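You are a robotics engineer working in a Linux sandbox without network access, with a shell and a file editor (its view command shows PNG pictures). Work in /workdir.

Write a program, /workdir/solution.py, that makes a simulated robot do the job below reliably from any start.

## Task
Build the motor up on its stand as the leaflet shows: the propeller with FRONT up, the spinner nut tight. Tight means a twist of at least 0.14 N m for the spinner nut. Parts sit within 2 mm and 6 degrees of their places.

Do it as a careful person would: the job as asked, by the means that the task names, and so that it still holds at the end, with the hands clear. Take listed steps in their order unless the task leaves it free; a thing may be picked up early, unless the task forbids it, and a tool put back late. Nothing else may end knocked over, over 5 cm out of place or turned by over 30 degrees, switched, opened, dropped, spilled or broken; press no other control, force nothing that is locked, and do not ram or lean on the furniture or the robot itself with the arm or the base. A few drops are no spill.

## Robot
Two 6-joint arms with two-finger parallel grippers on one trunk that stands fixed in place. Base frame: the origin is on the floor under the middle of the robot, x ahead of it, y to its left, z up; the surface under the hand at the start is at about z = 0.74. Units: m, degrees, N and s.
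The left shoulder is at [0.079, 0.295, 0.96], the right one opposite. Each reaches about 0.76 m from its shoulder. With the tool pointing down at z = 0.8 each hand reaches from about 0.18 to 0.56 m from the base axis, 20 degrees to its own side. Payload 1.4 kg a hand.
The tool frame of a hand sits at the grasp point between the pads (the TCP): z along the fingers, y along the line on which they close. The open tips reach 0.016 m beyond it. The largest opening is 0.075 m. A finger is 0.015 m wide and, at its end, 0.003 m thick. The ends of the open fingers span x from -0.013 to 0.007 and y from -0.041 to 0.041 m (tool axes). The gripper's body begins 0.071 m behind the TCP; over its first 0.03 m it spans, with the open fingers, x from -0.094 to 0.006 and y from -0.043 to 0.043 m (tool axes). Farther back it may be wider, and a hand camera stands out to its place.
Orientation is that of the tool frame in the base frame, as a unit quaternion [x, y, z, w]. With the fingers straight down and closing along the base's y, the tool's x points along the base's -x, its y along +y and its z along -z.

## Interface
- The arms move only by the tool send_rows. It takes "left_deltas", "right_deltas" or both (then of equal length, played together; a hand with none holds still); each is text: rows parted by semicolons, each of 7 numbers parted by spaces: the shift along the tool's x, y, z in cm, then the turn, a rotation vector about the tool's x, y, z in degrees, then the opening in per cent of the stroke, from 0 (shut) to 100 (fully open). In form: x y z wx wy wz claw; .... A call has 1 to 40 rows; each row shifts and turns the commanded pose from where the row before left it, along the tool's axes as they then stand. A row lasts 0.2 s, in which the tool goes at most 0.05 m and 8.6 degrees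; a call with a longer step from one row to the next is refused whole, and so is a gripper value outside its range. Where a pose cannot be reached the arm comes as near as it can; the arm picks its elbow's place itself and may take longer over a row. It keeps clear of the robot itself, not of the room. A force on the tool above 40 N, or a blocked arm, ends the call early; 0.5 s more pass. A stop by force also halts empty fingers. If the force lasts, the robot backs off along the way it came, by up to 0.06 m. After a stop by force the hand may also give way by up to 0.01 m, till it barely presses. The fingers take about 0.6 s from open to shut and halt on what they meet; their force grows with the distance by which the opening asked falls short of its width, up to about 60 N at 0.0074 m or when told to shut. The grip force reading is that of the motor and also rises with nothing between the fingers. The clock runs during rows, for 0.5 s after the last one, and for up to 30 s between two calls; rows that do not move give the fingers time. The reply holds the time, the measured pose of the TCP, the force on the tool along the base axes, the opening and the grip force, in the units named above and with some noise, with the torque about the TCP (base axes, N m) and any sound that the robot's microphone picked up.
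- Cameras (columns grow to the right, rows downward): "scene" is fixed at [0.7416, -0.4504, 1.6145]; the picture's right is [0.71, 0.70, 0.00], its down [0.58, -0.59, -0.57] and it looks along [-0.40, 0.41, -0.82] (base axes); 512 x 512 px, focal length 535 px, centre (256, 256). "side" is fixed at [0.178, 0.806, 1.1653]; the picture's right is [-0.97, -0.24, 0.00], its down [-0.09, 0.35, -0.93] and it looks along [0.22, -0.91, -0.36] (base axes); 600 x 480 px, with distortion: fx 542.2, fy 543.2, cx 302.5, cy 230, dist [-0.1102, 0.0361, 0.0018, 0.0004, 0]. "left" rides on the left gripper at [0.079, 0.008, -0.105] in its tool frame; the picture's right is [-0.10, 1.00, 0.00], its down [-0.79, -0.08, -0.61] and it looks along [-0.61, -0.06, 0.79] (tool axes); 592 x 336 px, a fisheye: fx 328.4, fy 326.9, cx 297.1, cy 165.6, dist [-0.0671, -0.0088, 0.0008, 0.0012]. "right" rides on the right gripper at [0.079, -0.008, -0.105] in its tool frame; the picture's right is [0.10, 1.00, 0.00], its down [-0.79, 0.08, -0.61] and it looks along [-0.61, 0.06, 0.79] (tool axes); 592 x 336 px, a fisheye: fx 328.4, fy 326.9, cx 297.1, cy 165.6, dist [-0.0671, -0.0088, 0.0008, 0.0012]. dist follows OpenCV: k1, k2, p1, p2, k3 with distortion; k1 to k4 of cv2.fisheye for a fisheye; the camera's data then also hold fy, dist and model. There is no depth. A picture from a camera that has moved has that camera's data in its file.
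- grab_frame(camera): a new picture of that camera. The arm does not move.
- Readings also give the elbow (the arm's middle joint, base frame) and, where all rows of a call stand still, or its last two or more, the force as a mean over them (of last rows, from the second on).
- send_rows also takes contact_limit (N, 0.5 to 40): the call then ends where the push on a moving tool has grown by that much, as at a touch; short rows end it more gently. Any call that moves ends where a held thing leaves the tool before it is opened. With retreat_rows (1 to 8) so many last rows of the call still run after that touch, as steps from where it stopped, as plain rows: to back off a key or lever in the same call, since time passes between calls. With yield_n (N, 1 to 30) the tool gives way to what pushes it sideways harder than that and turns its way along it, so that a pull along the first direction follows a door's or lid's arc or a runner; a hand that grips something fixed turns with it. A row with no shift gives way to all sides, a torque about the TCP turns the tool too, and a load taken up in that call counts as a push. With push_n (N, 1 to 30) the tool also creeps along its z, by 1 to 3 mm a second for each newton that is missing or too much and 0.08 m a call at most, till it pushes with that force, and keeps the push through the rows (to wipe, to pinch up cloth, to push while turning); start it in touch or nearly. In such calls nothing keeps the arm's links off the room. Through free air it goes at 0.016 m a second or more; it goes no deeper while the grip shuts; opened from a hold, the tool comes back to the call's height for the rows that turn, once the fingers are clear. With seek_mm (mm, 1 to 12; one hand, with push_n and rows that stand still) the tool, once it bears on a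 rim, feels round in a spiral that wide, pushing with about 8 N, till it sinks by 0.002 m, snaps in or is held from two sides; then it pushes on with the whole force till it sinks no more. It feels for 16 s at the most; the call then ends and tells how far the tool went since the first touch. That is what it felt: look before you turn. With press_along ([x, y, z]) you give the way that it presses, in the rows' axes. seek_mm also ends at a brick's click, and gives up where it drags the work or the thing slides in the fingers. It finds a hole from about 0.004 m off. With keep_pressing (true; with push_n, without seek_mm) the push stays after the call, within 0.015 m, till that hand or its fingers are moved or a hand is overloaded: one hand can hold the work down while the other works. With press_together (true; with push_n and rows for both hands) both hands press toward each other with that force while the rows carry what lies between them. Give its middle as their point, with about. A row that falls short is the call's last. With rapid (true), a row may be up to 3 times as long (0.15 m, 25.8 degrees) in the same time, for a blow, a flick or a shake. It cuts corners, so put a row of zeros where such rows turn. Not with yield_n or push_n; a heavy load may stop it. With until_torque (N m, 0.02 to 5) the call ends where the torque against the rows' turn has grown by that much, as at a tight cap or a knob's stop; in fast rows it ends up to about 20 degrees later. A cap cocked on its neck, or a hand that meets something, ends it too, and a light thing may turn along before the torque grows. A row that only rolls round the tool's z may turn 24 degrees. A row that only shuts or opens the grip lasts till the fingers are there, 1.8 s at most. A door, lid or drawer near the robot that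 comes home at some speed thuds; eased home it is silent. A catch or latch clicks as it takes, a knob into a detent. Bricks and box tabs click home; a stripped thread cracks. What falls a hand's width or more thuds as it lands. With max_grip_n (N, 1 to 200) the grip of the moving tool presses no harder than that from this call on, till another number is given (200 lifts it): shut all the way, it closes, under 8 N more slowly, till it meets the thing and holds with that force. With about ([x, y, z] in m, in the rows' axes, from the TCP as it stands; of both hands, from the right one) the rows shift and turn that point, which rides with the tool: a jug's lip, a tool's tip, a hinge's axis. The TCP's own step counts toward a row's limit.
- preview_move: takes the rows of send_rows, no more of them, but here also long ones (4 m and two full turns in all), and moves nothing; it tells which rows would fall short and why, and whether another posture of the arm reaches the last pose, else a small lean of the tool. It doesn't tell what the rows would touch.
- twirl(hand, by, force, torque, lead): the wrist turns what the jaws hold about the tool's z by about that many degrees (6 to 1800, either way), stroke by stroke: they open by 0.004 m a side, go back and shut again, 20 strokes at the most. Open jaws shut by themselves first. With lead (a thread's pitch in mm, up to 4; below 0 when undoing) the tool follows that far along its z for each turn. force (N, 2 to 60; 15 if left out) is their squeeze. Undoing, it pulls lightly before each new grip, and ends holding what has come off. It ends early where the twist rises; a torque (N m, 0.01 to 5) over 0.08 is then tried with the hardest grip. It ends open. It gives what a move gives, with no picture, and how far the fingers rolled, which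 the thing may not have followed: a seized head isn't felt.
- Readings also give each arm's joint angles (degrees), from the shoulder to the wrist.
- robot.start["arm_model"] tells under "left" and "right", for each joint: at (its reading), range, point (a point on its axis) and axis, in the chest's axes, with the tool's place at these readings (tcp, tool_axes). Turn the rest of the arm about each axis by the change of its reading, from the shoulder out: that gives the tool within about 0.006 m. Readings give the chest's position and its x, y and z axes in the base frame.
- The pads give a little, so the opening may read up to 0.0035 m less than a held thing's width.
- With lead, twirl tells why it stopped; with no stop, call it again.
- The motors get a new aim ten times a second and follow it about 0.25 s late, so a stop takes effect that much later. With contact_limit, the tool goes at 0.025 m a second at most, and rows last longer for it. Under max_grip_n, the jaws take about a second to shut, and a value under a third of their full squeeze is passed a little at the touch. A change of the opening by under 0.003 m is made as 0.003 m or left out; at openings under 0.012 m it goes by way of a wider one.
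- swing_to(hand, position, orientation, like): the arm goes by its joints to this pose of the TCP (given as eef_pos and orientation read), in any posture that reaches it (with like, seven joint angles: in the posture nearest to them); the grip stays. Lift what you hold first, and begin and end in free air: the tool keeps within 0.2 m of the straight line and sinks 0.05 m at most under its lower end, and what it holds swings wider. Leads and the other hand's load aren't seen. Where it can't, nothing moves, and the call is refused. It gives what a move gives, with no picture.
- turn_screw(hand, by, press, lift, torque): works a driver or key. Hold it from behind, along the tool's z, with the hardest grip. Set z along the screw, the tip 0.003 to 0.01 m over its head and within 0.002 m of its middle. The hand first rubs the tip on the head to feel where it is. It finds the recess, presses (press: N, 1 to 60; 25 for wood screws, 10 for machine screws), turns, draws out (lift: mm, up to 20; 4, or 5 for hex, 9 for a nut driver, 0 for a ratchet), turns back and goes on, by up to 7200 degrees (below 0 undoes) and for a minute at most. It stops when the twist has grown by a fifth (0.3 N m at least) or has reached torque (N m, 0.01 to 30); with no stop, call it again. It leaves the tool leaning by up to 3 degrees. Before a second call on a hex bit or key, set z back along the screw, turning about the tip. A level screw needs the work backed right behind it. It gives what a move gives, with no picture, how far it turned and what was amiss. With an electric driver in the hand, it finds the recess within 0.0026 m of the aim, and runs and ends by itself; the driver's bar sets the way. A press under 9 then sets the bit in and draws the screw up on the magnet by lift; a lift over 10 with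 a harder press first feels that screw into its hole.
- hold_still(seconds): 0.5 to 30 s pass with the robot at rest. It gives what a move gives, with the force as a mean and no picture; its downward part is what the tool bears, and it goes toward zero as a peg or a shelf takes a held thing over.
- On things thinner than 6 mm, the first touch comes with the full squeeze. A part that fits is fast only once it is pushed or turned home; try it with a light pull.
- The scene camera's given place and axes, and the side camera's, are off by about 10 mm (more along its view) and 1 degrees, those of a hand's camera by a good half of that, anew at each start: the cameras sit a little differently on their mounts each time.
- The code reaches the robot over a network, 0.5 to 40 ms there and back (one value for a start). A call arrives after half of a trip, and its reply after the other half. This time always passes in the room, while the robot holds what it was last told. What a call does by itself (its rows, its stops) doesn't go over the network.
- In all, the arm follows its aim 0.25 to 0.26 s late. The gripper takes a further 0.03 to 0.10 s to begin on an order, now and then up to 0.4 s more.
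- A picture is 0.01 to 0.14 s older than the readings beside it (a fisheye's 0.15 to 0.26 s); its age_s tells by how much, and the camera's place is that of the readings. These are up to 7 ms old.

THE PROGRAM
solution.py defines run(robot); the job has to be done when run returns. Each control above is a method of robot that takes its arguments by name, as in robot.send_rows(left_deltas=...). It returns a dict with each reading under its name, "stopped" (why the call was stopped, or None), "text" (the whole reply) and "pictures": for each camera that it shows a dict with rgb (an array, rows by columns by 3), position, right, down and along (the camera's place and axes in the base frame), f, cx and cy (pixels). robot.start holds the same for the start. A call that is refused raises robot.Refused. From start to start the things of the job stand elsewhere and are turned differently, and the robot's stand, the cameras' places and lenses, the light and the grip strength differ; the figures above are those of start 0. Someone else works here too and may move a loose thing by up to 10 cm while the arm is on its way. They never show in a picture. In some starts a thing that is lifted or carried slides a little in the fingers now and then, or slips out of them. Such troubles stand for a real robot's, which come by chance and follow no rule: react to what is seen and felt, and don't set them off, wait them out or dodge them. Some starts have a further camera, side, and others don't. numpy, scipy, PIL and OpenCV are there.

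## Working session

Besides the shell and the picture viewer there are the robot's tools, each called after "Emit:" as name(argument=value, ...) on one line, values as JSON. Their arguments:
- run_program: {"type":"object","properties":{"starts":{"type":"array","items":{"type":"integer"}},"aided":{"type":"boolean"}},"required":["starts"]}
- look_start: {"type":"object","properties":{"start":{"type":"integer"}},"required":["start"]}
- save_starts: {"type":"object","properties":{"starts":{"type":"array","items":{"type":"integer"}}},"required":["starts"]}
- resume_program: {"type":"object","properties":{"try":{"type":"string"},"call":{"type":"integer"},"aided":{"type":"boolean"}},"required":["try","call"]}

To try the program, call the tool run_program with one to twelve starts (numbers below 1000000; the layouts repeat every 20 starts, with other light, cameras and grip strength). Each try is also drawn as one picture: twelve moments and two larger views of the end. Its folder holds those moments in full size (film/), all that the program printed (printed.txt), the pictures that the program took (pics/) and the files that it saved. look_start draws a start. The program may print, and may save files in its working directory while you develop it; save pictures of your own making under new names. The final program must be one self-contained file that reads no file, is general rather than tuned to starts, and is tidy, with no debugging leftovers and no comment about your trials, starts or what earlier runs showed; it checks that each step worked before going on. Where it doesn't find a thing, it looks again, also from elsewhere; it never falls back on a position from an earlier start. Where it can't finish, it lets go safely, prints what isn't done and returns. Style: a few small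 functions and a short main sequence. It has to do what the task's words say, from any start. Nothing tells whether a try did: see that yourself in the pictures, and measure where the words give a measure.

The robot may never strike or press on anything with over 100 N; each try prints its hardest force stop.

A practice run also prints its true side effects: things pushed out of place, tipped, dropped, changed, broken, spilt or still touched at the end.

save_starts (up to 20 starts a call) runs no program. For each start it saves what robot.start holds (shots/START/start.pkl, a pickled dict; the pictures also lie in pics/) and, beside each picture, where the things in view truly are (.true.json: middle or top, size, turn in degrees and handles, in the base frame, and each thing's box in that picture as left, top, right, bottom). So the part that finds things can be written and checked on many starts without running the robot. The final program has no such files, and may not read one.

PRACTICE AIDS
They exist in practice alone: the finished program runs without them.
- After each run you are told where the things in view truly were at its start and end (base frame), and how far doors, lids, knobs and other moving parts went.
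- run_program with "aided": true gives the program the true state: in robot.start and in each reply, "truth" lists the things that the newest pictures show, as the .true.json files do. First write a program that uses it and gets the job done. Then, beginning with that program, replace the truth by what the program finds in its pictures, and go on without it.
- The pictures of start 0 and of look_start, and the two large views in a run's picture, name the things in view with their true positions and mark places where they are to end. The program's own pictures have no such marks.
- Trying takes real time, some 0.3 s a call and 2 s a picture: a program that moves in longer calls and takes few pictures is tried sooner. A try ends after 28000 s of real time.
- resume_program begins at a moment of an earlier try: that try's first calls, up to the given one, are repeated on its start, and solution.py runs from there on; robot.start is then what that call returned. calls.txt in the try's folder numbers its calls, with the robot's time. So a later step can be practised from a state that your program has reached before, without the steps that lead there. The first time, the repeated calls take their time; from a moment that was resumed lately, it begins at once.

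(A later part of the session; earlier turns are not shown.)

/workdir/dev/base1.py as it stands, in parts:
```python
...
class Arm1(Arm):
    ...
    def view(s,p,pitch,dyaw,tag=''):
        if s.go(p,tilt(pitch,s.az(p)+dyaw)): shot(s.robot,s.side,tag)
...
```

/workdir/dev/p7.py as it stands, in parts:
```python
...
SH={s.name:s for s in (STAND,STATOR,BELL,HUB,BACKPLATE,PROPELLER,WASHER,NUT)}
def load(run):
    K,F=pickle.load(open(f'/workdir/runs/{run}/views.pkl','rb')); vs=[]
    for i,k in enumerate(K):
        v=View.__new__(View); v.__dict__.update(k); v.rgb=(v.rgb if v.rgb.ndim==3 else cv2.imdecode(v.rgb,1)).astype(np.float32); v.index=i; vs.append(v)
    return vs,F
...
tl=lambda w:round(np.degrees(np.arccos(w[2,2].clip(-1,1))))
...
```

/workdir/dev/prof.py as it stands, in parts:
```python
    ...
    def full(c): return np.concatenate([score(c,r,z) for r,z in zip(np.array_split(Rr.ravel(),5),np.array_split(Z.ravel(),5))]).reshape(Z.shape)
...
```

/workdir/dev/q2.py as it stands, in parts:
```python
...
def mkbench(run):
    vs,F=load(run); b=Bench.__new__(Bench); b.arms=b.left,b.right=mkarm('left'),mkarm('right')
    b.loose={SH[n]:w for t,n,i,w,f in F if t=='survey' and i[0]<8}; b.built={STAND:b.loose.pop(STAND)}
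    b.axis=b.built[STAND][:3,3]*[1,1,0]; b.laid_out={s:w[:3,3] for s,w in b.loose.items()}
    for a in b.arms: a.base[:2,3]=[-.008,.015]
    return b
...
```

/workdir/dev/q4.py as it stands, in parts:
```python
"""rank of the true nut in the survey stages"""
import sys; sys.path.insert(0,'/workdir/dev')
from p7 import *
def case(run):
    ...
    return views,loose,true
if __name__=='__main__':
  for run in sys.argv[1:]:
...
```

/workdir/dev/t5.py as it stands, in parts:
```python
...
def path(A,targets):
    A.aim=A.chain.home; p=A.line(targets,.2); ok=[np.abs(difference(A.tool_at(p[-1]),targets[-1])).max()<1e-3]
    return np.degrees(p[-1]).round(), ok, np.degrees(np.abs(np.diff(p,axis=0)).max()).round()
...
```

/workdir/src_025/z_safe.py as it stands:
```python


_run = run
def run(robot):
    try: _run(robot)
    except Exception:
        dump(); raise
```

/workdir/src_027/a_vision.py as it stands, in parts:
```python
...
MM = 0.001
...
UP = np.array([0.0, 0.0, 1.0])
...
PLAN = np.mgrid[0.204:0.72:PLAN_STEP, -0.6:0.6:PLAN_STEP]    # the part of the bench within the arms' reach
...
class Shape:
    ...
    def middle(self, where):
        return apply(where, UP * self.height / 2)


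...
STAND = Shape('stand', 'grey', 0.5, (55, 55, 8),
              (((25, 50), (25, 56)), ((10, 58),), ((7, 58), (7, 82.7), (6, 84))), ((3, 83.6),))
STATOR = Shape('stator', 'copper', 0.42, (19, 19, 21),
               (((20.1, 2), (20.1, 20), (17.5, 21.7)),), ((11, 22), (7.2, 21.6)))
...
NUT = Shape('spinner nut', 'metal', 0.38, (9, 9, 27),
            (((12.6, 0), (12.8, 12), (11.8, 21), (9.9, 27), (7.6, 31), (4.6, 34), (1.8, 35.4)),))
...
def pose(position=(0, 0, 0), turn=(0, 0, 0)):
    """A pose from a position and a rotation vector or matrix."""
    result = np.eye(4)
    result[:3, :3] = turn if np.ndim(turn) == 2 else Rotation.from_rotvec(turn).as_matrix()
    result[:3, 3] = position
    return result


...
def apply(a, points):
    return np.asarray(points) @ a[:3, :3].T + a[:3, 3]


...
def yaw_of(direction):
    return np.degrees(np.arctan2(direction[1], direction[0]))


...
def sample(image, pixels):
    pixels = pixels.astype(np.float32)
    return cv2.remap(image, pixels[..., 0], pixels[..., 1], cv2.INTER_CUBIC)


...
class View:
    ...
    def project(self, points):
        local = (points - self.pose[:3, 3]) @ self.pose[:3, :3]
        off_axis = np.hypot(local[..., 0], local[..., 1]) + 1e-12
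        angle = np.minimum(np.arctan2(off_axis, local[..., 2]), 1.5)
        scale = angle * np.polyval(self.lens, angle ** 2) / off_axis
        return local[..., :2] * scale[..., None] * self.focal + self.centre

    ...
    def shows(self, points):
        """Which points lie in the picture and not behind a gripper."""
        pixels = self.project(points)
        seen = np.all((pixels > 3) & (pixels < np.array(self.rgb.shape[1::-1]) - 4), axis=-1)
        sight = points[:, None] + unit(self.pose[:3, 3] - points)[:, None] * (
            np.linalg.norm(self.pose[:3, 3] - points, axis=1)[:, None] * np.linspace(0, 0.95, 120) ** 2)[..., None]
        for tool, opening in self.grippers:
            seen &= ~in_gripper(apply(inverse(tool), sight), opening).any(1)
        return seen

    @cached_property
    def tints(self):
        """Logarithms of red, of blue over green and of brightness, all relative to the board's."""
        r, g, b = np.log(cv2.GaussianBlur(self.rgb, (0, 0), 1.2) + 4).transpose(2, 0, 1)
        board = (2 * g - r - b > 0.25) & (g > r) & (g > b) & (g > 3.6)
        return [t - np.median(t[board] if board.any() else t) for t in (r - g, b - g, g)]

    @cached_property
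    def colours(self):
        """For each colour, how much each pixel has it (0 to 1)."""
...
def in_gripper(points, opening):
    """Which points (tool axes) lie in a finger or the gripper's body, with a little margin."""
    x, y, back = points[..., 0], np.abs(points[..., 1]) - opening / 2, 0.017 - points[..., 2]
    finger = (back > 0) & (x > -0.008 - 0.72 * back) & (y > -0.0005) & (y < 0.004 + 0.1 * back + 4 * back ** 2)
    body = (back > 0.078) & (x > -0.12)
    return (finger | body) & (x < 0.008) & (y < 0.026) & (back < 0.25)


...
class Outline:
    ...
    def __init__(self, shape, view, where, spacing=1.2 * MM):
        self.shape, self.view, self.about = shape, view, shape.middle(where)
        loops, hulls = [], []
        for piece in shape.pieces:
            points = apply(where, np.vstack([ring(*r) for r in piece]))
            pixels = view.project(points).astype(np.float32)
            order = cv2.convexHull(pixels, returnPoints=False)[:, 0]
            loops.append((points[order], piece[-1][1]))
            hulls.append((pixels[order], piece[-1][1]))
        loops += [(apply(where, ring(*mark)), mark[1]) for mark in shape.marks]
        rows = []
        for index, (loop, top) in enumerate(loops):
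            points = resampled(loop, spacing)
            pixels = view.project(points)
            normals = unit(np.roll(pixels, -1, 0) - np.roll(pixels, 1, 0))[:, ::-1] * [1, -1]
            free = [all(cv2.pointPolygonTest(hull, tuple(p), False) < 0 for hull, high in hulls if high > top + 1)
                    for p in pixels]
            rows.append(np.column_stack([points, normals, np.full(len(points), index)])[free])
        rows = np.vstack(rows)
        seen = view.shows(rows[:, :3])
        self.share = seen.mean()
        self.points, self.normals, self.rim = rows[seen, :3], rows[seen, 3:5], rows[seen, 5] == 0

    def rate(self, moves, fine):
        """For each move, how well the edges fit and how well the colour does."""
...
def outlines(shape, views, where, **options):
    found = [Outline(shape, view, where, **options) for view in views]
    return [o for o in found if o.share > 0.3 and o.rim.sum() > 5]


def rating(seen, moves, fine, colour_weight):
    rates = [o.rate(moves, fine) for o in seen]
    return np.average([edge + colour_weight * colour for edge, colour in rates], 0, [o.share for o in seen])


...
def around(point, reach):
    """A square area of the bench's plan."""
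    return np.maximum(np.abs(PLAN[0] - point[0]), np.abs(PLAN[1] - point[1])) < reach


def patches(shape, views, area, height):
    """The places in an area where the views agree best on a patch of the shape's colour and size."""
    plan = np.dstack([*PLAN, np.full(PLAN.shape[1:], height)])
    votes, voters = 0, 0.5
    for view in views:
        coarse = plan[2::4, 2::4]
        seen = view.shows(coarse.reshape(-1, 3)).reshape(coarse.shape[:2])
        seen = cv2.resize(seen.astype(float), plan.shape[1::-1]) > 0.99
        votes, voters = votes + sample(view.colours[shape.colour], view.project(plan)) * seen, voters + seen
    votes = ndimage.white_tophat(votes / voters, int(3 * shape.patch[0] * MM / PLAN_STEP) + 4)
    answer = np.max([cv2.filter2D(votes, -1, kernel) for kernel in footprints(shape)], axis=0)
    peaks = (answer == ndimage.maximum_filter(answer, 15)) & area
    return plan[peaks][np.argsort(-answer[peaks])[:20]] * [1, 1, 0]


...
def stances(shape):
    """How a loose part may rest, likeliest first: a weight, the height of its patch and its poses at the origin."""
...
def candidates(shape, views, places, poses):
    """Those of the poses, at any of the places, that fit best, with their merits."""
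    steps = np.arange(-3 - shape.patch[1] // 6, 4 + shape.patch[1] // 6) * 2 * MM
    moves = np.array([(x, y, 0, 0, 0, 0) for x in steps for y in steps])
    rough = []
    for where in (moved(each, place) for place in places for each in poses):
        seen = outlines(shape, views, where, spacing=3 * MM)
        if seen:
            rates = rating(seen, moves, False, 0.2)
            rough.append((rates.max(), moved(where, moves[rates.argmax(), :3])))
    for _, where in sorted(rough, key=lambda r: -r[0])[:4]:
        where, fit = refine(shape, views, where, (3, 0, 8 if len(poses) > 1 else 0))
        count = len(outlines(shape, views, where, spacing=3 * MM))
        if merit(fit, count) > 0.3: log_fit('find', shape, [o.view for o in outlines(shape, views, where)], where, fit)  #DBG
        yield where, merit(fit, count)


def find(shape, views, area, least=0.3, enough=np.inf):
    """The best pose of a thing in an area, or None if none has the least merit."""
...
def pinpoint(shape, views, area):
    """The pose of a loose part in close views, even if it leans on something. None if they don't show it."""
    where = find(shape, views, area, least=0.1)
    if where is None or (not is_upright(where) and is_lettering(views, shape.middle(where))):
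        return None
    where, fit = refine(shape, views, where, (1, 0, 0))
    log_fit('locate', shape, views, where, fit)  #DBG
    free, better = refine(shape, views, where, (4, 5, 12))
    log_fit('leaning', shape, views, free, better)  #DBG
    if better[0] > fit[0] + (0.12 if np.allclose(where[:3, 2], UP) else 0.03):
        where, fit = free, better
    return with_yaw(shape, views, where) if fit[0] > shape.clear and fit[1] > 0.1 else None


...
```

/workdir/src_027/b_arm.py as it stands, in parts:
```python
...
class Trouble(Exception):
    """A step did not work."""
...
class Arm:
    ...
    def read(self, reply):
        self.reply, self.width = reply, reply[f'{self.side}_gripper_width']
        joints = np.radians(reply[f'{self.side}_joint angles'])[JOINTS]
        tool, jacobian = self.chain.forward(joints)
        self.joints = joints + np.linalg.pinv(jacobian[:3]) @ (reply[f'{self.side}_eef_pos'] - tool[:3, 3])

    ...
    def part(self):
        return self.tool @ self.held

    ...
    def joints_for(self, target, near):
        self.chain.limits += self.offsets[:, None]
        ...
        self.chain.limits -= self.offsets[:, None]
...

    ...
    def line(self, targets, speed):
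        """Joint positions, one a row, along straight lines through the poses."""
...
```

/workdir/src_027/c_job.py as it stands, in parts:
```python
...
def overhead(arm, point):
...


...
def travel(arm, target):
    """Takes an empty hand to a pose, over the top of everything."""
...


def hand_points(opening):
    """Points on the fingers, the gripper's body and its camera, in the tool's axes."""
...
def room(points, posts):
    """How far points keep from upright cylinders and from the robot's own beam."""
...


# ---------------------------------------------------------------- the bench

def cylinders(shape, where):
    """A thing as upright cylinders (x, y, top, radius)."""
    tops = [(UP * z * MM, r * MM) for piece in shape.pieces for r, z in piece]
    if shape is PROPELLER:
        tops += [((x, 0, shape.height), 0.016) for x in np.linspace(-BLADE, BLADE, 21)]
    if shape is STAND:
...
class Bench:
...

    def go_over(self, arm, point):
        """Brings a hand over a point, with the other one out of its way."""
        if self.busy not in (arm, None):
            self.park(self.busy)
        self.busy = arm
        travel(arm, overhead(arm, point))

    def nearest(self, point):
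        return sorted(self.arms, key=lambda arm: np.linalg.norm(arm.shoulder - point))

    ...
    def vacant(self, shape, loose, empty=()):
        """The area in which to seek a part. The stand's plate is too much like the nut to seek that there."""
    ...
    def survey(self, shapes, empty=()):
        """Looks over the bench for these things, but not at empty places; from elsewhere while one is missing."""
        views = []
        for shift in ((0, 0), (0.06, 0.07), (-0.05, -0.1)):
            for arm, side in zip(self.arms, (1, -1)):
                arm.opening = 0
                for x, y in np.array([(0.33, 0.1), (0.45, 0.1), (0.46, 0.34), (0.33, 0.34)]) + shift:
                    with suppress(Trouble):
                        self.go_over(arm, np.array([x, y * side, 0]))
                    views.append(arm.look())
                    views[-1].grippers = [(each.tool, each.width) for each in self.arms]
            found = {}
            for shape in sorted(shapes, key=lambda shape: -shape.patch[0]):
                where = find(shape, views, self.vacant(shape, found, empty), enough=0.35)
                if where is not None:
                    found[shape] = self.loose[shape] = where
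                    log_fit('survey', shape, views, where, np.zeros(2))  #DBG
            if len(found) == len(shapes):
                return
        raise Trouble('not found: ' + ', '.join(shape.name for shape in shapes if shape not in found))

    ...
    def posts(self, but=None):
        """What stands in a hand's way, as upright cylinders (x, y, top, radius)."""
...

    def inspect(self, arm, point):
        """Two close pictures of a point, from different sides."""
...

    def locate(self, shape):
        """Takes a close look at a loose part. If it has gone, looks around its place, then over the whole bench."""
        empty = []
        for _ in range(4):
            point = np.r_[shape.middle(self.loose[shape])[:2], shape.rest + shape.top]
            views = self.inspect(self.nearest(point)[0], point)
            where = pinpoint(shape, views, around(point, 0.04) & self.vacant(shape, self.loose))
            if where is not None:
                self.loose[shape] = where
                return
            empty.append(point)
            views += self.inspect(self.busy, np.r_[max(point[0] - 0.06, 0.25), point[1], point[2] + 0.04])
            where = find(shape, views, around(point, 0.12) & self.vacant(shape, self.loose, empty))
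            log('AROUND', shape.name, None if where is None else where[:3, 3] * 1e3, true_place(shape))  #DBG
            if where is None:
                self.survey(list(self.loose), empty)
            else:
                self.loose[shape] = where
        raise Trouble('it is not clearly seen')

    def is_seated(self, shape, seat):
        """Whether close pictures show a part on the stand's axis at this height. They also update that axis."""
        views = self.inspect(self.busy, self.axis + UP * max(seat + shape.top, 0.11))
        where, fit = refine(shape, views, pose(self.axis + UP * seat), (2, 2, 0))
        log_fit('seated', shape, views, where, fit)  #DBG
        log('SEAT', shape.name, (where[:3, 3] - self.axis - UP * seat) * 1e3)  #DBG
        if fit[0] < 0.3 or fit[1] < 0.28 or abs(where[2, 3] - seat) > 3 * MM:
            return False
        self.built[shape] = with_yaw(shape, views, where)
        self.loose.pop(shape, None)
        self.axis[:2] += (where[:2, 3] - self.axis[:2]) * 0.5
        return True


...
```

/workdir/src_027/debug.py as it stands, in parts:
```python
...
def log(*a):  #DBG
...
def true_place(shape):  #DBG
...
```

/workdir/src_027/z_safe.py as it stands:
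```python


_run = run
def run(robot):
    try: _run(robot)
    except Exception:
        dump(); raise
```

View /workdir/view/a.png

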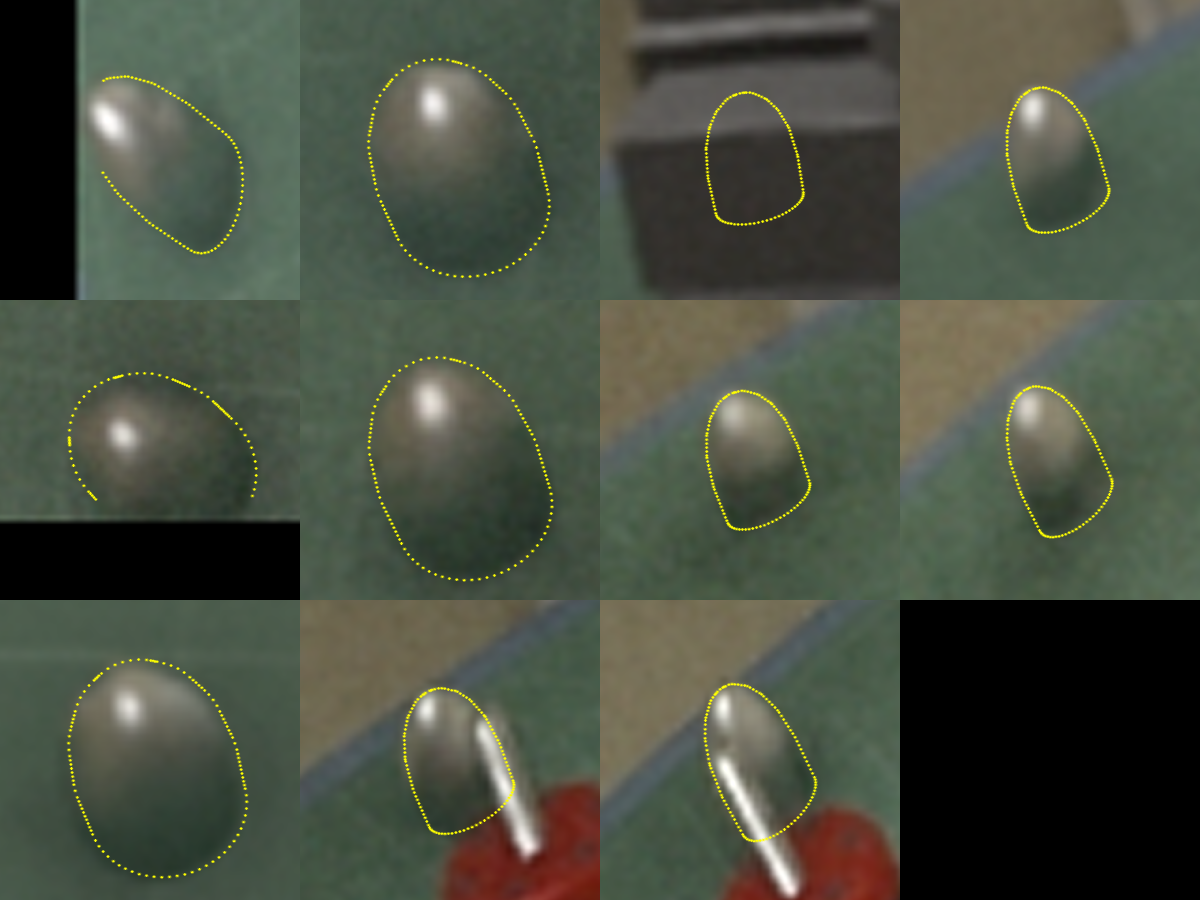

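```bash
cd /workdir; export OMP_NUM_THREADS=1; cat > dev/q5.py <<'E'
import sys; sys.path.insert(0,'/workdir/dev')
from q4 import *
def patch(views):
    for v in views:
        if len(v.grippers)==2:
            o=v.grippers[v.side=='left']; v.grippers=v.grippers+[(o[0]@pose(turn=UP*np.pi),o[1])]
def flat(views,point):
    points=np.dstack([*np.mgrid[-15:15:61j,-15:15:61j]*MM+point[:2,None,None],np.zeros((61,61))])
    views=[v for v in views if v.shows(points[::60,::60].reshape(-1,3)).all()]
    if len(views)<2: return -1
    c=np.corrcoef([ndimage.gaussian_laplace(sample(v.rgb[...,0],v.project(points)),2).ravel() for v in views])
    return round(float(np.triu(c,1).max()),2)
if __name__=='__main__':
  for run in sys.argv[1:]:
    views,loose,true=case(run); patch(views); area=vacant(NUT,loose)
    P=patches(NUT,views,area,.027)
    C=[(np.linalg.norm(w[:2,3]-true)<.005,round(float(m),2),flat(views,w[:3,3]),((w[:2,3]-loose[STAND][:2,3])*1e3).round().astype(int).tolist()) for w,m in candidates(NUT,views,P,[pose()])]
    vs,F=load(run)
    close=[('T' if f[0]>.38 else 'F',flat([vs[i] for i in idx],NUT.middle(w))) for t,n,idx,w,f in F if t=='locate' and 'nut' in n]
    print(run,'rank',np.linalg.norm(P[:,:2]-true,axis=1).argmin(),'T',[c[1:3] for c in C if c[0]],'F',[c[1:] for c in C if not c[0] and c[1]>.27],close,flush=True)
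E
python3 dev/q5.py $(cd runs; ls -d 027_*) > /tmp/o1 2>&1 & python3 dev/q5.py 026_start{61,63,70,76,79,81} 025_start{13,15,18,41,49,51} > /tmp/o2 2>&1; wait; cat /tmp/o1 /tmp/o2;  grep "FIT leaning spinner" runs/027_start71/log.txt | cut -c1-110
```

```text
027_start60 rank 1 T [(0.57, 0.57)] F [] [('T', 0.33)]
027_start64 rank 1 T [(0.63, 0.5)] F [(0.3, 0.68, [236, -305])] [('T', 0.33)]
027_start65 rank 1 T [(0.6, 0.71)] F [] [('T', 0.19), ('T', -1)]
027_start66 rank 0 T [(0.61, 0.59)] F [] [('T', 0.08)]
027_start67 rank 1 T [(0.57, 0.65)] F [] [('T', 0.24)]
027_start68 rank 1 T [(0.57, 0.59)] F [] [('T', 0.38)]
027_start69 rank 0 T [(0.62, 0.6)] F [(0.31, -1, [-179, 339]), (0.37, -1, [-175, 261])] [('T', 0.19)]
027_start71 rank 12 T [] F [(0.4, 0.91, [-175, 260]), (0.35, 0.89, [-182, 335]), (0.3, 0.8, [220, 8])] [('F', -1), ('F', -1), ('F', -1), ('F', -1), ('F', -1), ('T', 0.24)]
027_start74 rank 1 T [(0.54, 0.38)] F [(0.28, 0.88, [230, -290])] [('T', 0.16)]
027_start75 rank 0 T [(0.57, 0.67)] F [(0.31, -1, [-180, 334]), (0.36, -1, [-174, 260])] [('T', 0.24)]
027_start85 rank 1 T [(0.54, 0.53)] F [] [('T', 0.18)]
027_start92 rank 0 T [(0.6, 0.67)] F [(0.29, 0.93, [221, 58])] [('T', 0.19)]
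026_start61 rank 0 T [(0.63, 0.53)] F [(0.29, 0.94, [-176, 340]), (0.28, 0.93, [-173, 260])] [('T', 0.33), ('T', 0.06), ('T', 0.27)]
026_start63 rank 1 T [(0.64, 0.76)] F [(0.29, -1, [-178, 339]), (0.37, 0.94, [-175, 260])] [('T', 0.27)]
026_start70 rank 1 T [(0.43, 0.19)] F [] [('T', 0.26)]
026_start76 rank 1 T [(0.45, 0.0)] F [] [('T', 0.22)]
026_start79 rank 0 T [(0.61, 0.56)] F [(0.33, -1, [-179, 339]), (0.3, 0.76, [230, 61]), (0.28, 0.91, [-177, 305])] [('T', 0.24)]
026_start81 rank 0 T [(0.65, 0.47)] F [(0.32, 0.92, [-176, 340]), (0.32, 0.95, [-173, 261])] [('T', 0.31)]
025_start13 rank 1 T [(0.52, 0.42)] F [(0.31, -1, [-173, 338]), (0.31, -1, [-176, 261]), (0.28, 0.89, [225, 45])] [('T', 0.12)]
025_start15 rank 0 T [(0.59, 0.46)] F [(0.33, -1, [-179, 335]), (0.33, -1, [-174, 261])] [('T', 0.35)]
025_start18 rank 1 T [(0.49, 0.48)] F [(0.35, -1, [-174, 260]), (0.29, -1, [-178, 334])] [('T', 0.2)]
025_start41 rank 0 T [(0.63, 0.37)] F [(0.34, 0.9, [-180, 339]), (0.33, 0.95, [-172, 259])] [('T', 0.23)]
025_start49 rank 0 T [(0.63, 0.57)] F [(0.29, -1, [-179, 340]), (0.39, -1, [-175, 260])] [('T', 0.22)]
025_start51 rank 2 T [(0.5, 0.51)] F [(0.34, -1, [-180, 258]), (0.33, -1, [-181, 334]), (0.29, 0.7, [220, 7])] [('T', 0.13)]
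 FIT leaning spinner nut [65, 66] [287.7 310.2   3. ] tilt [-40.  22.] fit [0.29 0.33] ERR [-236.3 -100.8    3
 FIT leaning spinner nut [69, 70] [201.7 376.8   8.6] tilt [ -8. -44.] fit [0.43 0.11] ERR [-322.3  -34.2    8
 FIT leaning spinner nut [73, 74] [192.3 335.3  30.4] tilt [13. 51.] fit [0.4 0.1] ERR [-331.7  -75.7   30.4] 
 FIT leaning spinner nut [91, 92] [286.1 313.3 -10.7] tilt [-21.  -0.] fit [0.23 0.44] ERR [-237.9  -97.7  -10
 FIT leaning spinner nut [95, 96] [194.8 343.6  24.9] tilt [11. 56.] fit [0.38 0.13] ERR [-329.2  -67.4   24.9
 FIT leaning spinner nut [111, 112] [528.  411.6   1.4] tilt [-12.  -1.] fit [0.41 0.43] ERR [4.  0.6 1.4] tru
```

```bash
cd /workdir; export OMP_NUM_THREADS=1; cat > /tmp/t.py <<'E'
import sys; sys.path.insert(0,'/workdir/dev')
from q5 import *
ims=[]
for run,ks in (('027_start71',(4,5)),('027_start75',(4,5))):
    views,loose,true=case(run); patch(views)
    for k in ks:
        v=views[k]; im=cv2.resize(v.rgb[...,::-1].astype(np.uint8),None,fx=1.5,fy=1.5,interpolation=cv2.INTER_CUBIC)
        P=np.dstack([*PLAN,PLAN[0]*0+.02])[::4,::4].reshape(-1,3); s=v.shows(P)
        for p in v.project(P[~s]): cv2.circle(im,tuple((p*1.5).astype(int).tolist()),1,(0,0,255),-1)
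        cv2.circle(im,tuple((v.project(np.r_[true,.02])*1.5).astype(int).tolist()),14,(0,255,255),1)
        ims.append(im[::-1,::-1])
cv2.imwrite('/workdir/view/a.png',np.vstack([np.hstack(ims[:2]),np.hstack(ims[2:])]))
E
python3 /tmp/t.py
```

```text
(no output)
```

View /workdir/view/a.png

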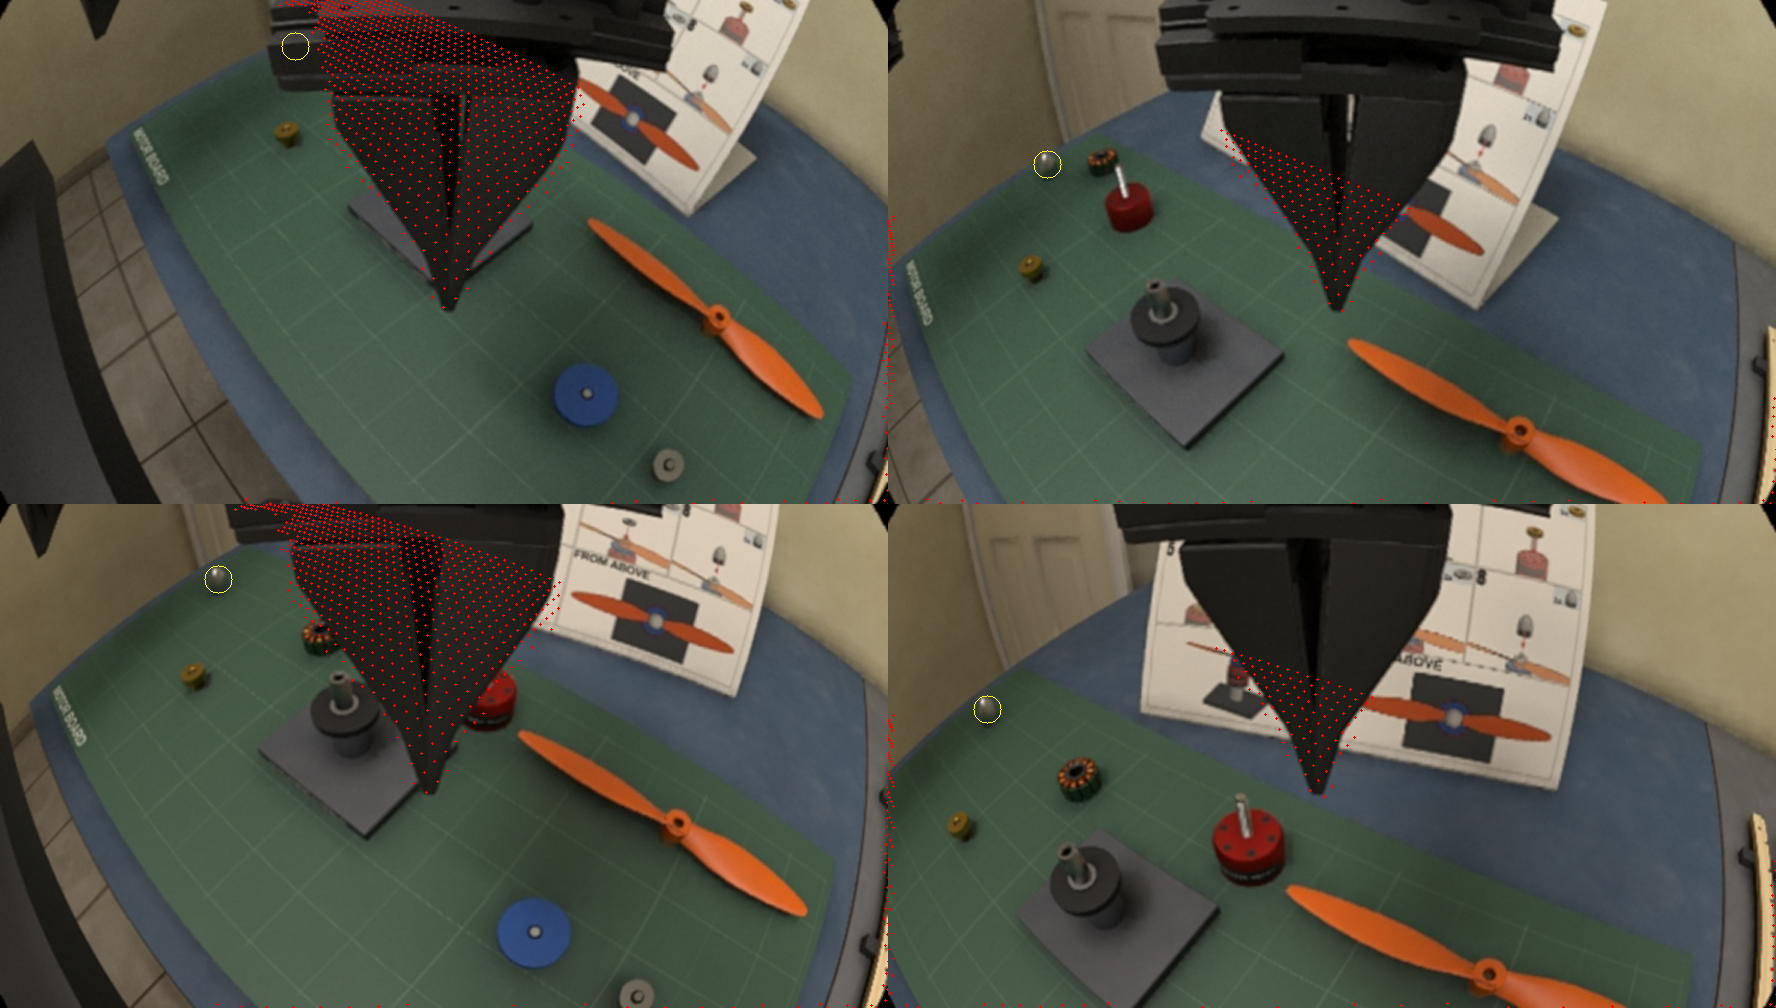

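```bash
cd /workdir; export OMP_NUM_THREADS=1; python3 - <<'E'
p='src/a_vision.py'; s=open(p).read()
s=s.replace('''    body = (back > 0.078) & (x > -0.12)
    return (finger | body) & (x < 0.008) & (y < 0.026) & (back < 0.25)
''','''    body = (back > 0.078) & (x > -0.12) & (y < max(0.026, 0.047 - opening / 2))
    return ((finger & (y < 0.026)) | body) & (x < 0.008) & (back < 0.25)
''')
s=s.replace('''    @cached_property
    def tints(self):''','''    def nearness(self, points):
        """How much this picture counts for points: fully if they are near."""
        return np.minimum(1, 0.4 / np.linalg.norm(points - self.pose[:3, 3], axis=-1)) ** 2

    @cached_property
    def tints(self):''')
s=s.replace('''        self.share = seen.mean()
''','''        self.share, self.weight = seen.mean(), seen.mean() * view.nearness(self.about)
''')
s=s.replace("[o.share for o in seen]","[o.weight for o in seen]")
s=s.replace('''        seen = cv2.resize(seen.astype(float), plan.shape[1::-1]) > 0.99
''','''        seen = (cv2.resize(seen.astype(float), plan.shape[1::-1]) > 0.99) * view.nearness(plan)
''')
open(p,'w').write(s)
s=open('dev/q5.py').read().replace("patch(views); area","area").replace("flat(views,w[:3,3])","round(float(sum(o.weight for o in outlines(NUT,views,w))),1)").replace(",close,flush",",flush").replace("    vs,F=load(run)\n    close=","    #")
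open('dev/q5.py','w').write(s)
E
dev/build.sh c_job.py z_safe.py
python3 dev/q5.py $(cd runs; ls -d 027_*) > /tmp/o1 2>&1 & python3 dev/q5.py 026_start{61,63,70,76,79,81} 025_start{13,15,18,41,49,51} > /tmp/o2 2>&1; wait; cat /tmp/o1 /tmp/o2
```

```text
027_start60 rank 1 T [(0.54, 3.3)] F []
027_start64 rank 1 T [(0.63, 1.5)] F [(0.31, 3.3, [236, -305])]
027_start65 rank 1 T [(0.58, 3.7)] F []
027_start66 rank 1 T [(0.59, 1.6)] F []
027_start67 rank 1 T [(0.56, 2.7)] F [(0.28, 5.3, [230, 29])]
027_start68 rank 1 T [(0.54, 1.7)] F []
027_start69 rank 0 T [(0.61, 4.1)] F [(0.31, 0.6, [-179, 339]), (0.36, 1.1, [-175, 261])]
027_start71 rank 1 T [(0.49, 2.0)] F [(0.4, 1.0, [-175, 260]), (0.32, 0.8, [-183, 334]), (0.29, 3.7, [220, 7])]
027_start74 rank 2 T [(0.52, 3.3)] F [(0.3, 3.5, [230, -290])]
027_start75 rank 0 T [(0.55, 3.3)] F [(0.31, 0.4, [-180, 334]), (0.36, 0.5, [-174, 260])]
027_start85 rank 1 T [(0.53, 4.1)] F []
027_start92 rank 0 T [(0.58, 3.8)] F []
026_start61 rank 0 T [(0.64, 3.1)] F [(0.29, 0.9, [-195, 647]), (0.29, 1.1, [-176, 340])]
026_start63 rank 1 T [(0.63, 3.7)] F [(0.29, 0.6, [-178, 339]), (0.37, 1.2, [-175, 260])]
026_start70 rank 1 T [(0.43, 2.4)] F []
026_start76 rank 1 T [(0.46, 1.8)] F []
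026_start79 rank 0 T [(0.61, 4.2)] F [(0.32, 0.9, [-179, 339]), (0.3, 3.6, [229, 61]), (0.28, 1.2, [-177, 305])]
026_start81 rank 0 T [(0.65, 2.5)] F [(0.32, 1.1, [-176, 340]), (0.31, 2.0, [-173, 261]), (0.3, 0.7, [-191, 606])]
025_start13 rank 1 T [(0.53, 2.6)] F [(0.31, 0.5, [-173, 338]), (0.31, 0.6, [-176, 261]), (0.29, 3.9, [225, 44])]
025_start15 rank 0 T [(0.57, 3.2)] F [(0.33, 0.4, [-179, 335]), (0.33, 0.5, [-174, 261])]
025_start18 rank 1 T [(0.5, 3.2)] F [(0.35, 0.6, [-174, 260])]
025_start41 rank 0 T [(0.61, 2.9)] F [(0.33, 1.0, [-180, 339]), (0.32, 2.0, [-172, 259])]
025_start49 rank 0 T [(0.62, 3.9)] F [(0.29, 0.6, [-179, 340]), (0.39, 1.1, [-175, 260]), (0.28, 4.3, [243, -154])]
025_start51 rank 0 T [(0.54, 2.4)] F [(0.34, 0.5, [-180, 258]), (0.3, 3.5, [220, 7])]
```

```bash
cd /workdir; export OMP_NUM_THREADS=1; grep -n "nearness\|o.weight" src/a_vision.py | cut -c1-140; python3 - <<'E'
p='src/a_vision.py'; s=open(p).read()
s=s.replace("        count = len(outlines(shape, views, where, spacing=3 * MM))\n","        count = sum(o.weight for o in outlines(shape, views, where, spacing=3 * MM))\n")
s=s.replace("(0.12 if np.allclose(where[:3, 2], UP) else 0.03)","(0.03 if 0.6 < where[2, 2] < 0.99 else 0.12)")
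open(p,'w').write(s)
p='src/c_job.py'; s=open(p).read()
old=s[s.index("    def locate(self"):s.index("    def is_seated")]
new='''    def is_around(self, shape, point, views):
        """Whether a part that has gone from a point is found near it, in these views or in wider ones."""
        views = views + self.inspect(self.busy, np.r_[max(point[0] - 0.06, 0.25), point[1], point[2] + 0.04])
        where = find(shape, views, around(point, 0.12) & self.vacant(shape, self.loose, [point]))
        log('AROUND', shape.name, None if where is None else where[:3, 3] * 1e3, true_place(shape))  #DBG
        if where is not None:
            self.loose[shape] = where
        return where is not None

    def locate(self, shape):
        """Takes a close look at a loose part. If it has gone, looks around its place, then over the whole bench."""
        empty = []
        for _ in range(4):
            point = np.r_[shape.middle(self.loose[shape])[:2], shape.rest + shape.top]
            views = self.inspect(self.nearest(point)[0], point)
            where = pinpoint(shape, views, around(point, 0.04) & self.vacant(shape, self.loose))
            if where is not None:
                self.loose[shape] = where
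                return
            empty.append(point)
            if len(empty) > 1 or not self.is_around(shape, point, views):
                self.survey(list(self.loose), empty)
        raise Trouble('it is not clearly seen')

'''
s=s.replace(old,new); open(p,'w').write(s)
E
dev/build.sh c_job.py z_safe.py
cat > dev/q6.py <<'E'
"""full first survey: merit of the true candidate / best false one, per part"""
import sys; sys.path.insert(0,'/workdir/dev')
from q4 import *
real=S.candidates
for run in sys.argv[1:]:
    views,loose,true=case(run); loose[NUT]=pose(np.r_[true,0]); found={}; line=[]
    for sh in sorted(SH.values(),key=lambda s:-s.patch[0]):
        A=[]
        def spy(*a):
            for w,m in real(*a): A.append((np.linalg.norm((sh.middle(w)-sh.middle(loose[sh]))[:2])<.015,m)); yield w,m
        S.candidates=spy
        w=find(sh,views,vacant(sh,found),enough=.35)
        if w is not None: found[sh]=w
        bad='' if w is not None and np.linalg.norm((w-loose[sh])[:3,3])<.003 else '!!'
        line.append(f"{sh.name[-4:]}{bad} {max([m for t,m in A if t],default=0):.2f}/{max([m for t,m in A if not t],default=0):.2f}".replace('0.','.'))
    print(run[-7:],*line,flush=True)
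E
python3 dev/q6.py $(cd runs; ls -d 027_*) > /tmp/o1 2>&1 & python3 dev/q6.py 026_start{61,63,70,76,79,81} 025_start{13,15,18,41,49,51} > /tmp/o2 2>&1; wait; cat /tmp/o1 /tmp/o2
```

```text
189:    def nearness(self, points):
375:        self.share, self.weight = seen.mean(), seen.mean() * view.nearness(self.about)
397:    return np.average([edge + colour_weight * colour for edge, colour in rates], 0, [o.weight for o in seen])
414:    return where, np.average([o.rate(move[None], True) for o in seen], 0, [o.weight for o in seen])[:, 0]
439:        seen = (cv2.resize(seen.astype(float), plan.shape[1::-1]) > 0.99) * view.nearness(plan)
start60 ller .52/.18 tand .77/.24 bell .81/.01 late .85/.04 ator .53/.12  hub .83/.01 sher .69/.28  nut .52/.26
start64 ller .56/.16 tand .80/.20 bell .85/.01 late .89/.04 ator .50/.05  hub .80/.01 sher .73/.24  nut .55/.29
start65 ller .51/.16 tand .79/.22 bell .79/.00 late .83/.04 ator .46/.23  hub .86/.02 sher .74/.29  nut .56/.26
start66 ller .53/.20 tand .75/.23 bell .81/.04 late .84/.00 ator .64/.17  hub .77/.00 sher .70/.27  nut .52/.18
start67 ller .48/.22 tand .83/.20 bell .81/.02 late .83/.04 ator .64/.15  hub .91/.00 sher .65/.29  nut .53/.27
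start68 ller .54/.16 tand .81/.23 bell .88/.00 late .95/.00 ator .61/.15  hub .78/.00 sher .72/.27  nut .49/.15
start69 ller .54/.19 tand .82/.17 bell .85/.00 late .90/.00 ator .54/.22  hub .88/.02 sher .71/.28  nut .60/.31
start71 ller .54/.18 tand .78/.22 bell .82/.00 late .94/.09 ator .59/.20  hub .81/.00 sher .80/.27  nut .45/.34
start74 ller .53/.19 tand .76/.22 bell .75/.01 late .87/.00 ator .64/.11  hub .78/.00 sher .72/.26  nut .50/.29
start75 ller .55/.25 tand .84/.25 bell .82/.00 late .95/.04 ator .65/.16  hub .77/.00 sher .75/.30  nut .52/.28
start85 ller .51/.13 tand .75/.21 bell .78/.00 late .81/.01 ator .49/.13  hub .85/.02 sher .72/.29  nut .52/.26
start92 ller .52/.24 tand .80/.21 bell .35/.00 late .83/.05 ator .65/.15  hub .87/.01 sher .74/.28  nut .56/.24
start61 ller .55/.23 tand .77/.21 bell .79/.00 late .88/.04 ator .57/.18  hub .87/.04 sher .64/.25  nut .62/.26
start63 ller .57/.22 tand .83/.17 bell .78/.00 late .91/.05 ator .62/.17  hub .89/.00 sher .70/.30  nut .62/.32
start70 ller .52/.19 tand .76/.22 bell .66/.03 late .90/.31 ator .60/.05  hub .74/.00 sher .70/.25  nut .40/.23
start76 ller .56/.26 tand .83/.17 bell .73/.03 late .94/.00 ator .34/.34  hub .79/.01 sher .75/.29  nut .42/.24
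start79 ller .44/.17 tand .79/.21 bell .84/.02 late .82/.11 ator .56/.17  hub .87/.02 sher .59/.31  nut .60/.28
start81 ller .54/.19 tand .84/.27 bell .80/.00 late .93/.00 ator .56/.20  hub .91/.01 sher .68/.27  nut .63/.29
start13 ller .58/.17 tand .74/.19 bell .70/.00 late .91/.00 ator .57/.18  hub .84/.00 sher .70/.25  nut .50/.28
start15 ller .52/.22 tand .82/.24 bell .82/.00 late .94/.04 ator .65/.14  hub .76/.00 sher .72/.29  nut .54/.26
start18 ller .53/.16 tand .76/.19 bell .80/.00 late .91/.11 ator .58/.18  hub .74/.00 sher .69/.26  nut .48/.27
start41 ller .59/.22 tand .84/.26 bell .80/.00 late .93/.04 ator .57/.30  hub .87/.04 sher .67/.28  nut .59/.30
start49 ller .52/.18 tand .81/.22 bell .87/.00 late .88/.04 ator .53/.21  hub .86/.00 sher .68/.29  nut .61/.34
start51 ller .51/.17 tand .81/.25 bell .80/.00 late .94/.28 ator .53/.16  hub .70/.00 sher .78/.34  nut .50/.28
```

```bash
cd /workdir; export OMP_NUM_THREADS=1; cat > /tmp/t.py <<'E'
import sys; sys.path.insert(0,'/workdir/dev')
from q4 import *
for run in sys.argv[1:]:
    views,loose,true=case(run); sh=STATOR; w0=loose[sh]; area=vacant(sh,{s:w for s,w in loose.items() if s.patch[0]>19})
    print(run,(w0[:3,3]*1e3).round(),[(o.view.index,round(float(o.share),1),round(float(o.weight),1),np.ravel(o.rate(np.zeros((1,6)),True)).round(2).tolist()) for o in outlines(sh,views,w0)])
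    for wt,h,poses in stances(sh):
        print('  ',round(h*1e3),[((sh.middle(w)*1e3).round().astype(int).tolist(),tl(w),round(float(m*wt),2)) for w,m in candidates(sh,views,patches(sh,views,area,h),poses) if m>.2])
E
python3 /tmp/t.py 026_start76 023_start36 > /tmp/o1 2>&1 & python3 /tmp/t.py 024_start56 >/tmp/o2 2>&1; wait; cat /tmp/o1 /tmp/o2
```

```text
026_start76 [260. 357.   0.] [(8, 1.0, 0.5, [0.67, 0.17])]
   21 [([260, 357, 11], 0, 0.34)]
   9 [([259, 378, -1], 0, 0.29)]
   11 [([260, 357, 11], 3, 0.29), ([260, 357, 11], 2, 0.29), ([260, 356, 11], 5, 0.27), ([260, 357, 11], 2, 0.27)]
   20 [([260, 347, 20], 109, 0.22), ([260, 341, 20], 119, 0.24), ([260, 346, 20], 107, 0.22)]
   8 [([260, 366, 8], 107, 0.22), ([259, 365, 8], 104, 0.19), ([260, 365, 8], 102, 0.21), ([260, 362, 8], 116, 0.23)]
Traceback (most recent call last):
  File "/tmp/t.py", line 4, in <module>
    views,loose,true=case(run); sh=STATOR; w0=loose[sh]; area=vacant(sh,{s:w for s,w in loose.items() if s.patch[0]>19})
                     ~~~~^^^^^
  File "/workdir/dev/q4.py", line 6, in case
    first=[(n,i,w) for t,n,i,w,f in F if t=='survey'][0][1]
          ~~~~~~~~~~~~~~~~~~~~~~~~~~~~~~~~~~~~~~~~~~~^^^
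IndexError: list index out of range
024_start56 [260. 357.   0.] [(8, 1.0, 0.5, [0.62, 0.25])]
   21 [([260, 357, 11], 0, 0.32)]
   9 [([259, 377, -1], 0, 0.27)]
   11 [([260, 357, 11], 2, 0.27), ([259, 371, 11], 30, 0.22), ([260, 357, 11], 1, 0.27), ([260, 356, 11], 4, 0.26)]
   20 [([259, 346, 20], 115, 0.22), ([260, 341, 20], 117, 0.24), ([259, 340, 20], 117, 0.22), ([260, 345, 20], 106, 0.21)]
   8 [([259, 367, 8], 112, 0.21), ([260, 361, 8], 115, 0.23), ([260, 364, 8], 101, 0.21), ([258, 363, 8], 67, 0.25)]
```

```bash
cd /workdir; export OMP_NUM_THREADS=1; python3 - <<'E'
p='src/c_job.py'; s=open(p).read()
s=s.replace('''    def go_over(self, arm, point):''','''    def go_over(self, arm, point, roll=0):''')
s=s.replace('''        travel(arm, overhead(arm, point))

    def nearest''','''        travel(arm, overhead(arm, point) @ pose(turn=UP * np.radians(roll)))

    def nearest''')
s=s.replace('''        for shift in ((0, 0), (0.06, 0.07), (-0.05, -0.1)):''','''        for shift in ((0, 0, 0), (0.06, 0.07, 0), (-0.05, -0.1, 0)):''')
s=s.replace('''                for x, y in np.array([(0.33, 0.1), (0.45, 0.1), (0.46, 0.34), (0.33, 0.34)]) + shift:
                    with suppress(Trouble):
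                        self.go_over(arm, np.array([x, y * side, 0]))
''','''                for x, y, roll in (VIEWPOINTS + shift) * [1, side, side]:
                    with suppress(Trouble):
                        self.go_over(arm, np.array([x, y, 0]), roll)
''')
s=s.replace('''# ---------------------------------------------------------------- the bench

''','''# ---------------------------------------------------------------- the bench

# x, y and roll of the left hand for pictures that cover its half of the bench
VIEWPOINTS = np.array([(0.33, 0.1, 0), (0.45, 0.1, 0), (0.46, 0.34, 0), (0.33, 0.34, 0), (0.33, 0.25, -85)])


''')
open(p,'w').write(s)
E
dev/build.sh c_job.py z_safe.py; cat > /tmp/t.py <<'E'
import sys; sys.path.insert(0,'/workdir/dev')
from q2 import *
b=mkbench('026_start76'); vs,F=load('026_start76')
print(np.degrees(b.left.chain.limits).round().tolist())
cover=0
P=np.dstack([*np.mgrid[.22:.66:.04,-.5:.51:.05],np.full((11,21),.02)])
for shift in ((0, 0, 0), (0.06, 0.07, 0), (-0.05, -0.1, 0)):
  for arm,side,v in zip(b.arms,(1,-1),(vs[4],vs[8])):
    for x,y,roll in (VIEWPOINTS+shift)*[1,side,side]:
        t=overhead(arm,np.array([x,y,0]))@pose(turn=UP*np.radians(roll)); q,ok=arm.joints_for(t,arm.chain.home)
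        if roll: print(arm.side,ok,np.degrees(q).round(),'yaw',yaw_of(-t[:3,0]).round(),'lowest near beam',round(room(apply(t,hand_points(0)),b.posts())*1e3))
        v.pose=t@v.mount; v.grippers=[(t,0)]
        if not shift[0]: cover=cover+v.shows(P.reshape(-1,3)).reshape(11,21)*v.nearness(P)
for r in cover: print(' '.join(f'{c:.1f}' for c in r))
E
python3 /tmp/t.py
```

```text
[[-145.0, 170.0], [-85.0, 115.0], [32.0, 172.0], [-85.0, 85.0], [5.0, 175.0], [-115.0, 115.0]]Traceback (most recent call last):
  File "/tmp/t.py", line 6, in <module>
    P=np.dstack([*np.mgrid[.22:.66:.04,-.5:.51:.05],np.full((11,21),.02)])
    return _nx.concatenate(arrs, 2)
           ~~~~~~~~~~~~~~~^^^^^^^^^
ValueError: all the input array dimensions except for the concatenation axis must match exactly, but along dimension 0, the array at index 0 has size 12 and the array at index 2 has size 11
```

```bash
cd /workdir; export OMP_NUM_THREADS=1; sed -i 's/\.22:\.66:\.04/.22:.65:.04/' /tmp/t.py; python3 /tmp/t.py
```

```text
[[-145.0, 170.0], [-85.0, 115.0], [32.0, 172.0], [-85.0, 85.0], [5.0, 175.0], [-115.0, 115.0]]
left True [  5.   5. 104.  71.  90.  76.] yaw 72.0 lowest near beam 113
right True [ -2.   4. 106.  71.  90.  76.] yaw -78.0 lowest near beam 113
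left True [-8. 16. 91. 73. 90. 78.] yaw 86.0 lowest near beam 123
right True [-13.  17.  90.  73.  90.  78.] yaw -91.0 lowest near beam 168
left True [ 27.   4. 105.  71.  90.  76.] yaw 49.0 lowest near beam 74
right True [ 21.   1. 109.  70.  90.  76.] yaw -54.0 lowest near beam 74
1.1 1.3 1.4 1.5 1.5 1.6 1.5 1.7 1.0 1.7 2.0 2.0 1.0 1.8 0.8 1.7 1.6 1.5 1.4 1.3 1.1
1.2 1.4 1.4 1.5 2.1 2.3 1.5 1.8 2.0 2.7 2.8 2.9 2.0 1.9 1.6 1.7 1.6 1.5 1.4 1.3 1.1
2.5 2.7 2.8 2.9 2.1 2.3 2.5 2.8 4.0 4.6 3.6 2.9 4.0 2.9 2.6 3.3 3.1 2.5 2.4 2.3 2.1
1.6 2.7 2.8 2.9 3.1 3.3 2.5 3.8 4.6 4.6 3.6 4.6 4.0 3.9 2.6 3.3 3.1 3.0 2.8 2.7 1.3
1.6 1.7 1.8 1.9 3.1 3.3 4.5 3.8 4.5 4.5 6.3 5.5 4.0 3.9 4.6 3.3 3.1 2.0 1.8 1.7 1.6
2.6 1.7 1.8 2.9 4.1 4.2 4.5 4.2 5.4 7.1 5.0 6.4 4.9 4.8 5.5 4.3 3.1 2.9 1.8 1.7 1.6
2.6 2.7 4.3 3.9 5.0 5.2 5.4 5.1 5.4 6.0 4.9 5.2 5.4 4.9 5.5 5.2 5.1 3.9 3.8 2.7 2.6
2.5 3.2 4.2 3.4 5.0 5.1 6.1 6.2 5.8 5.8 4.7 5.8 5.3 5.8 5.7 4.6 5.0 3.8 4.5 3.3 2.2
2.1 3.0 3.0 4.2 4.4 5.8 5.9 6.5 5.6 5.6 4.6 5.5 6.0 6.0 5.5 5.4 4.4 3.6 3.3 2.9 2.1
2.7 2.0 3.7 3.0 4.5 5.5 5.6 6.2 6.2 5.2 3.4 6.1 6.1 5.6 5.2 5.1 4.2 2.9 3.6 2.0 2.6
2.5 1.9 3.5 2.7 4.2 4.4 5.6 5.7 5.7 5.7 2.9 4.7 5.6 5.6 5.1 4.1 3.9 2.6 2.8 1.9 2.4
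```

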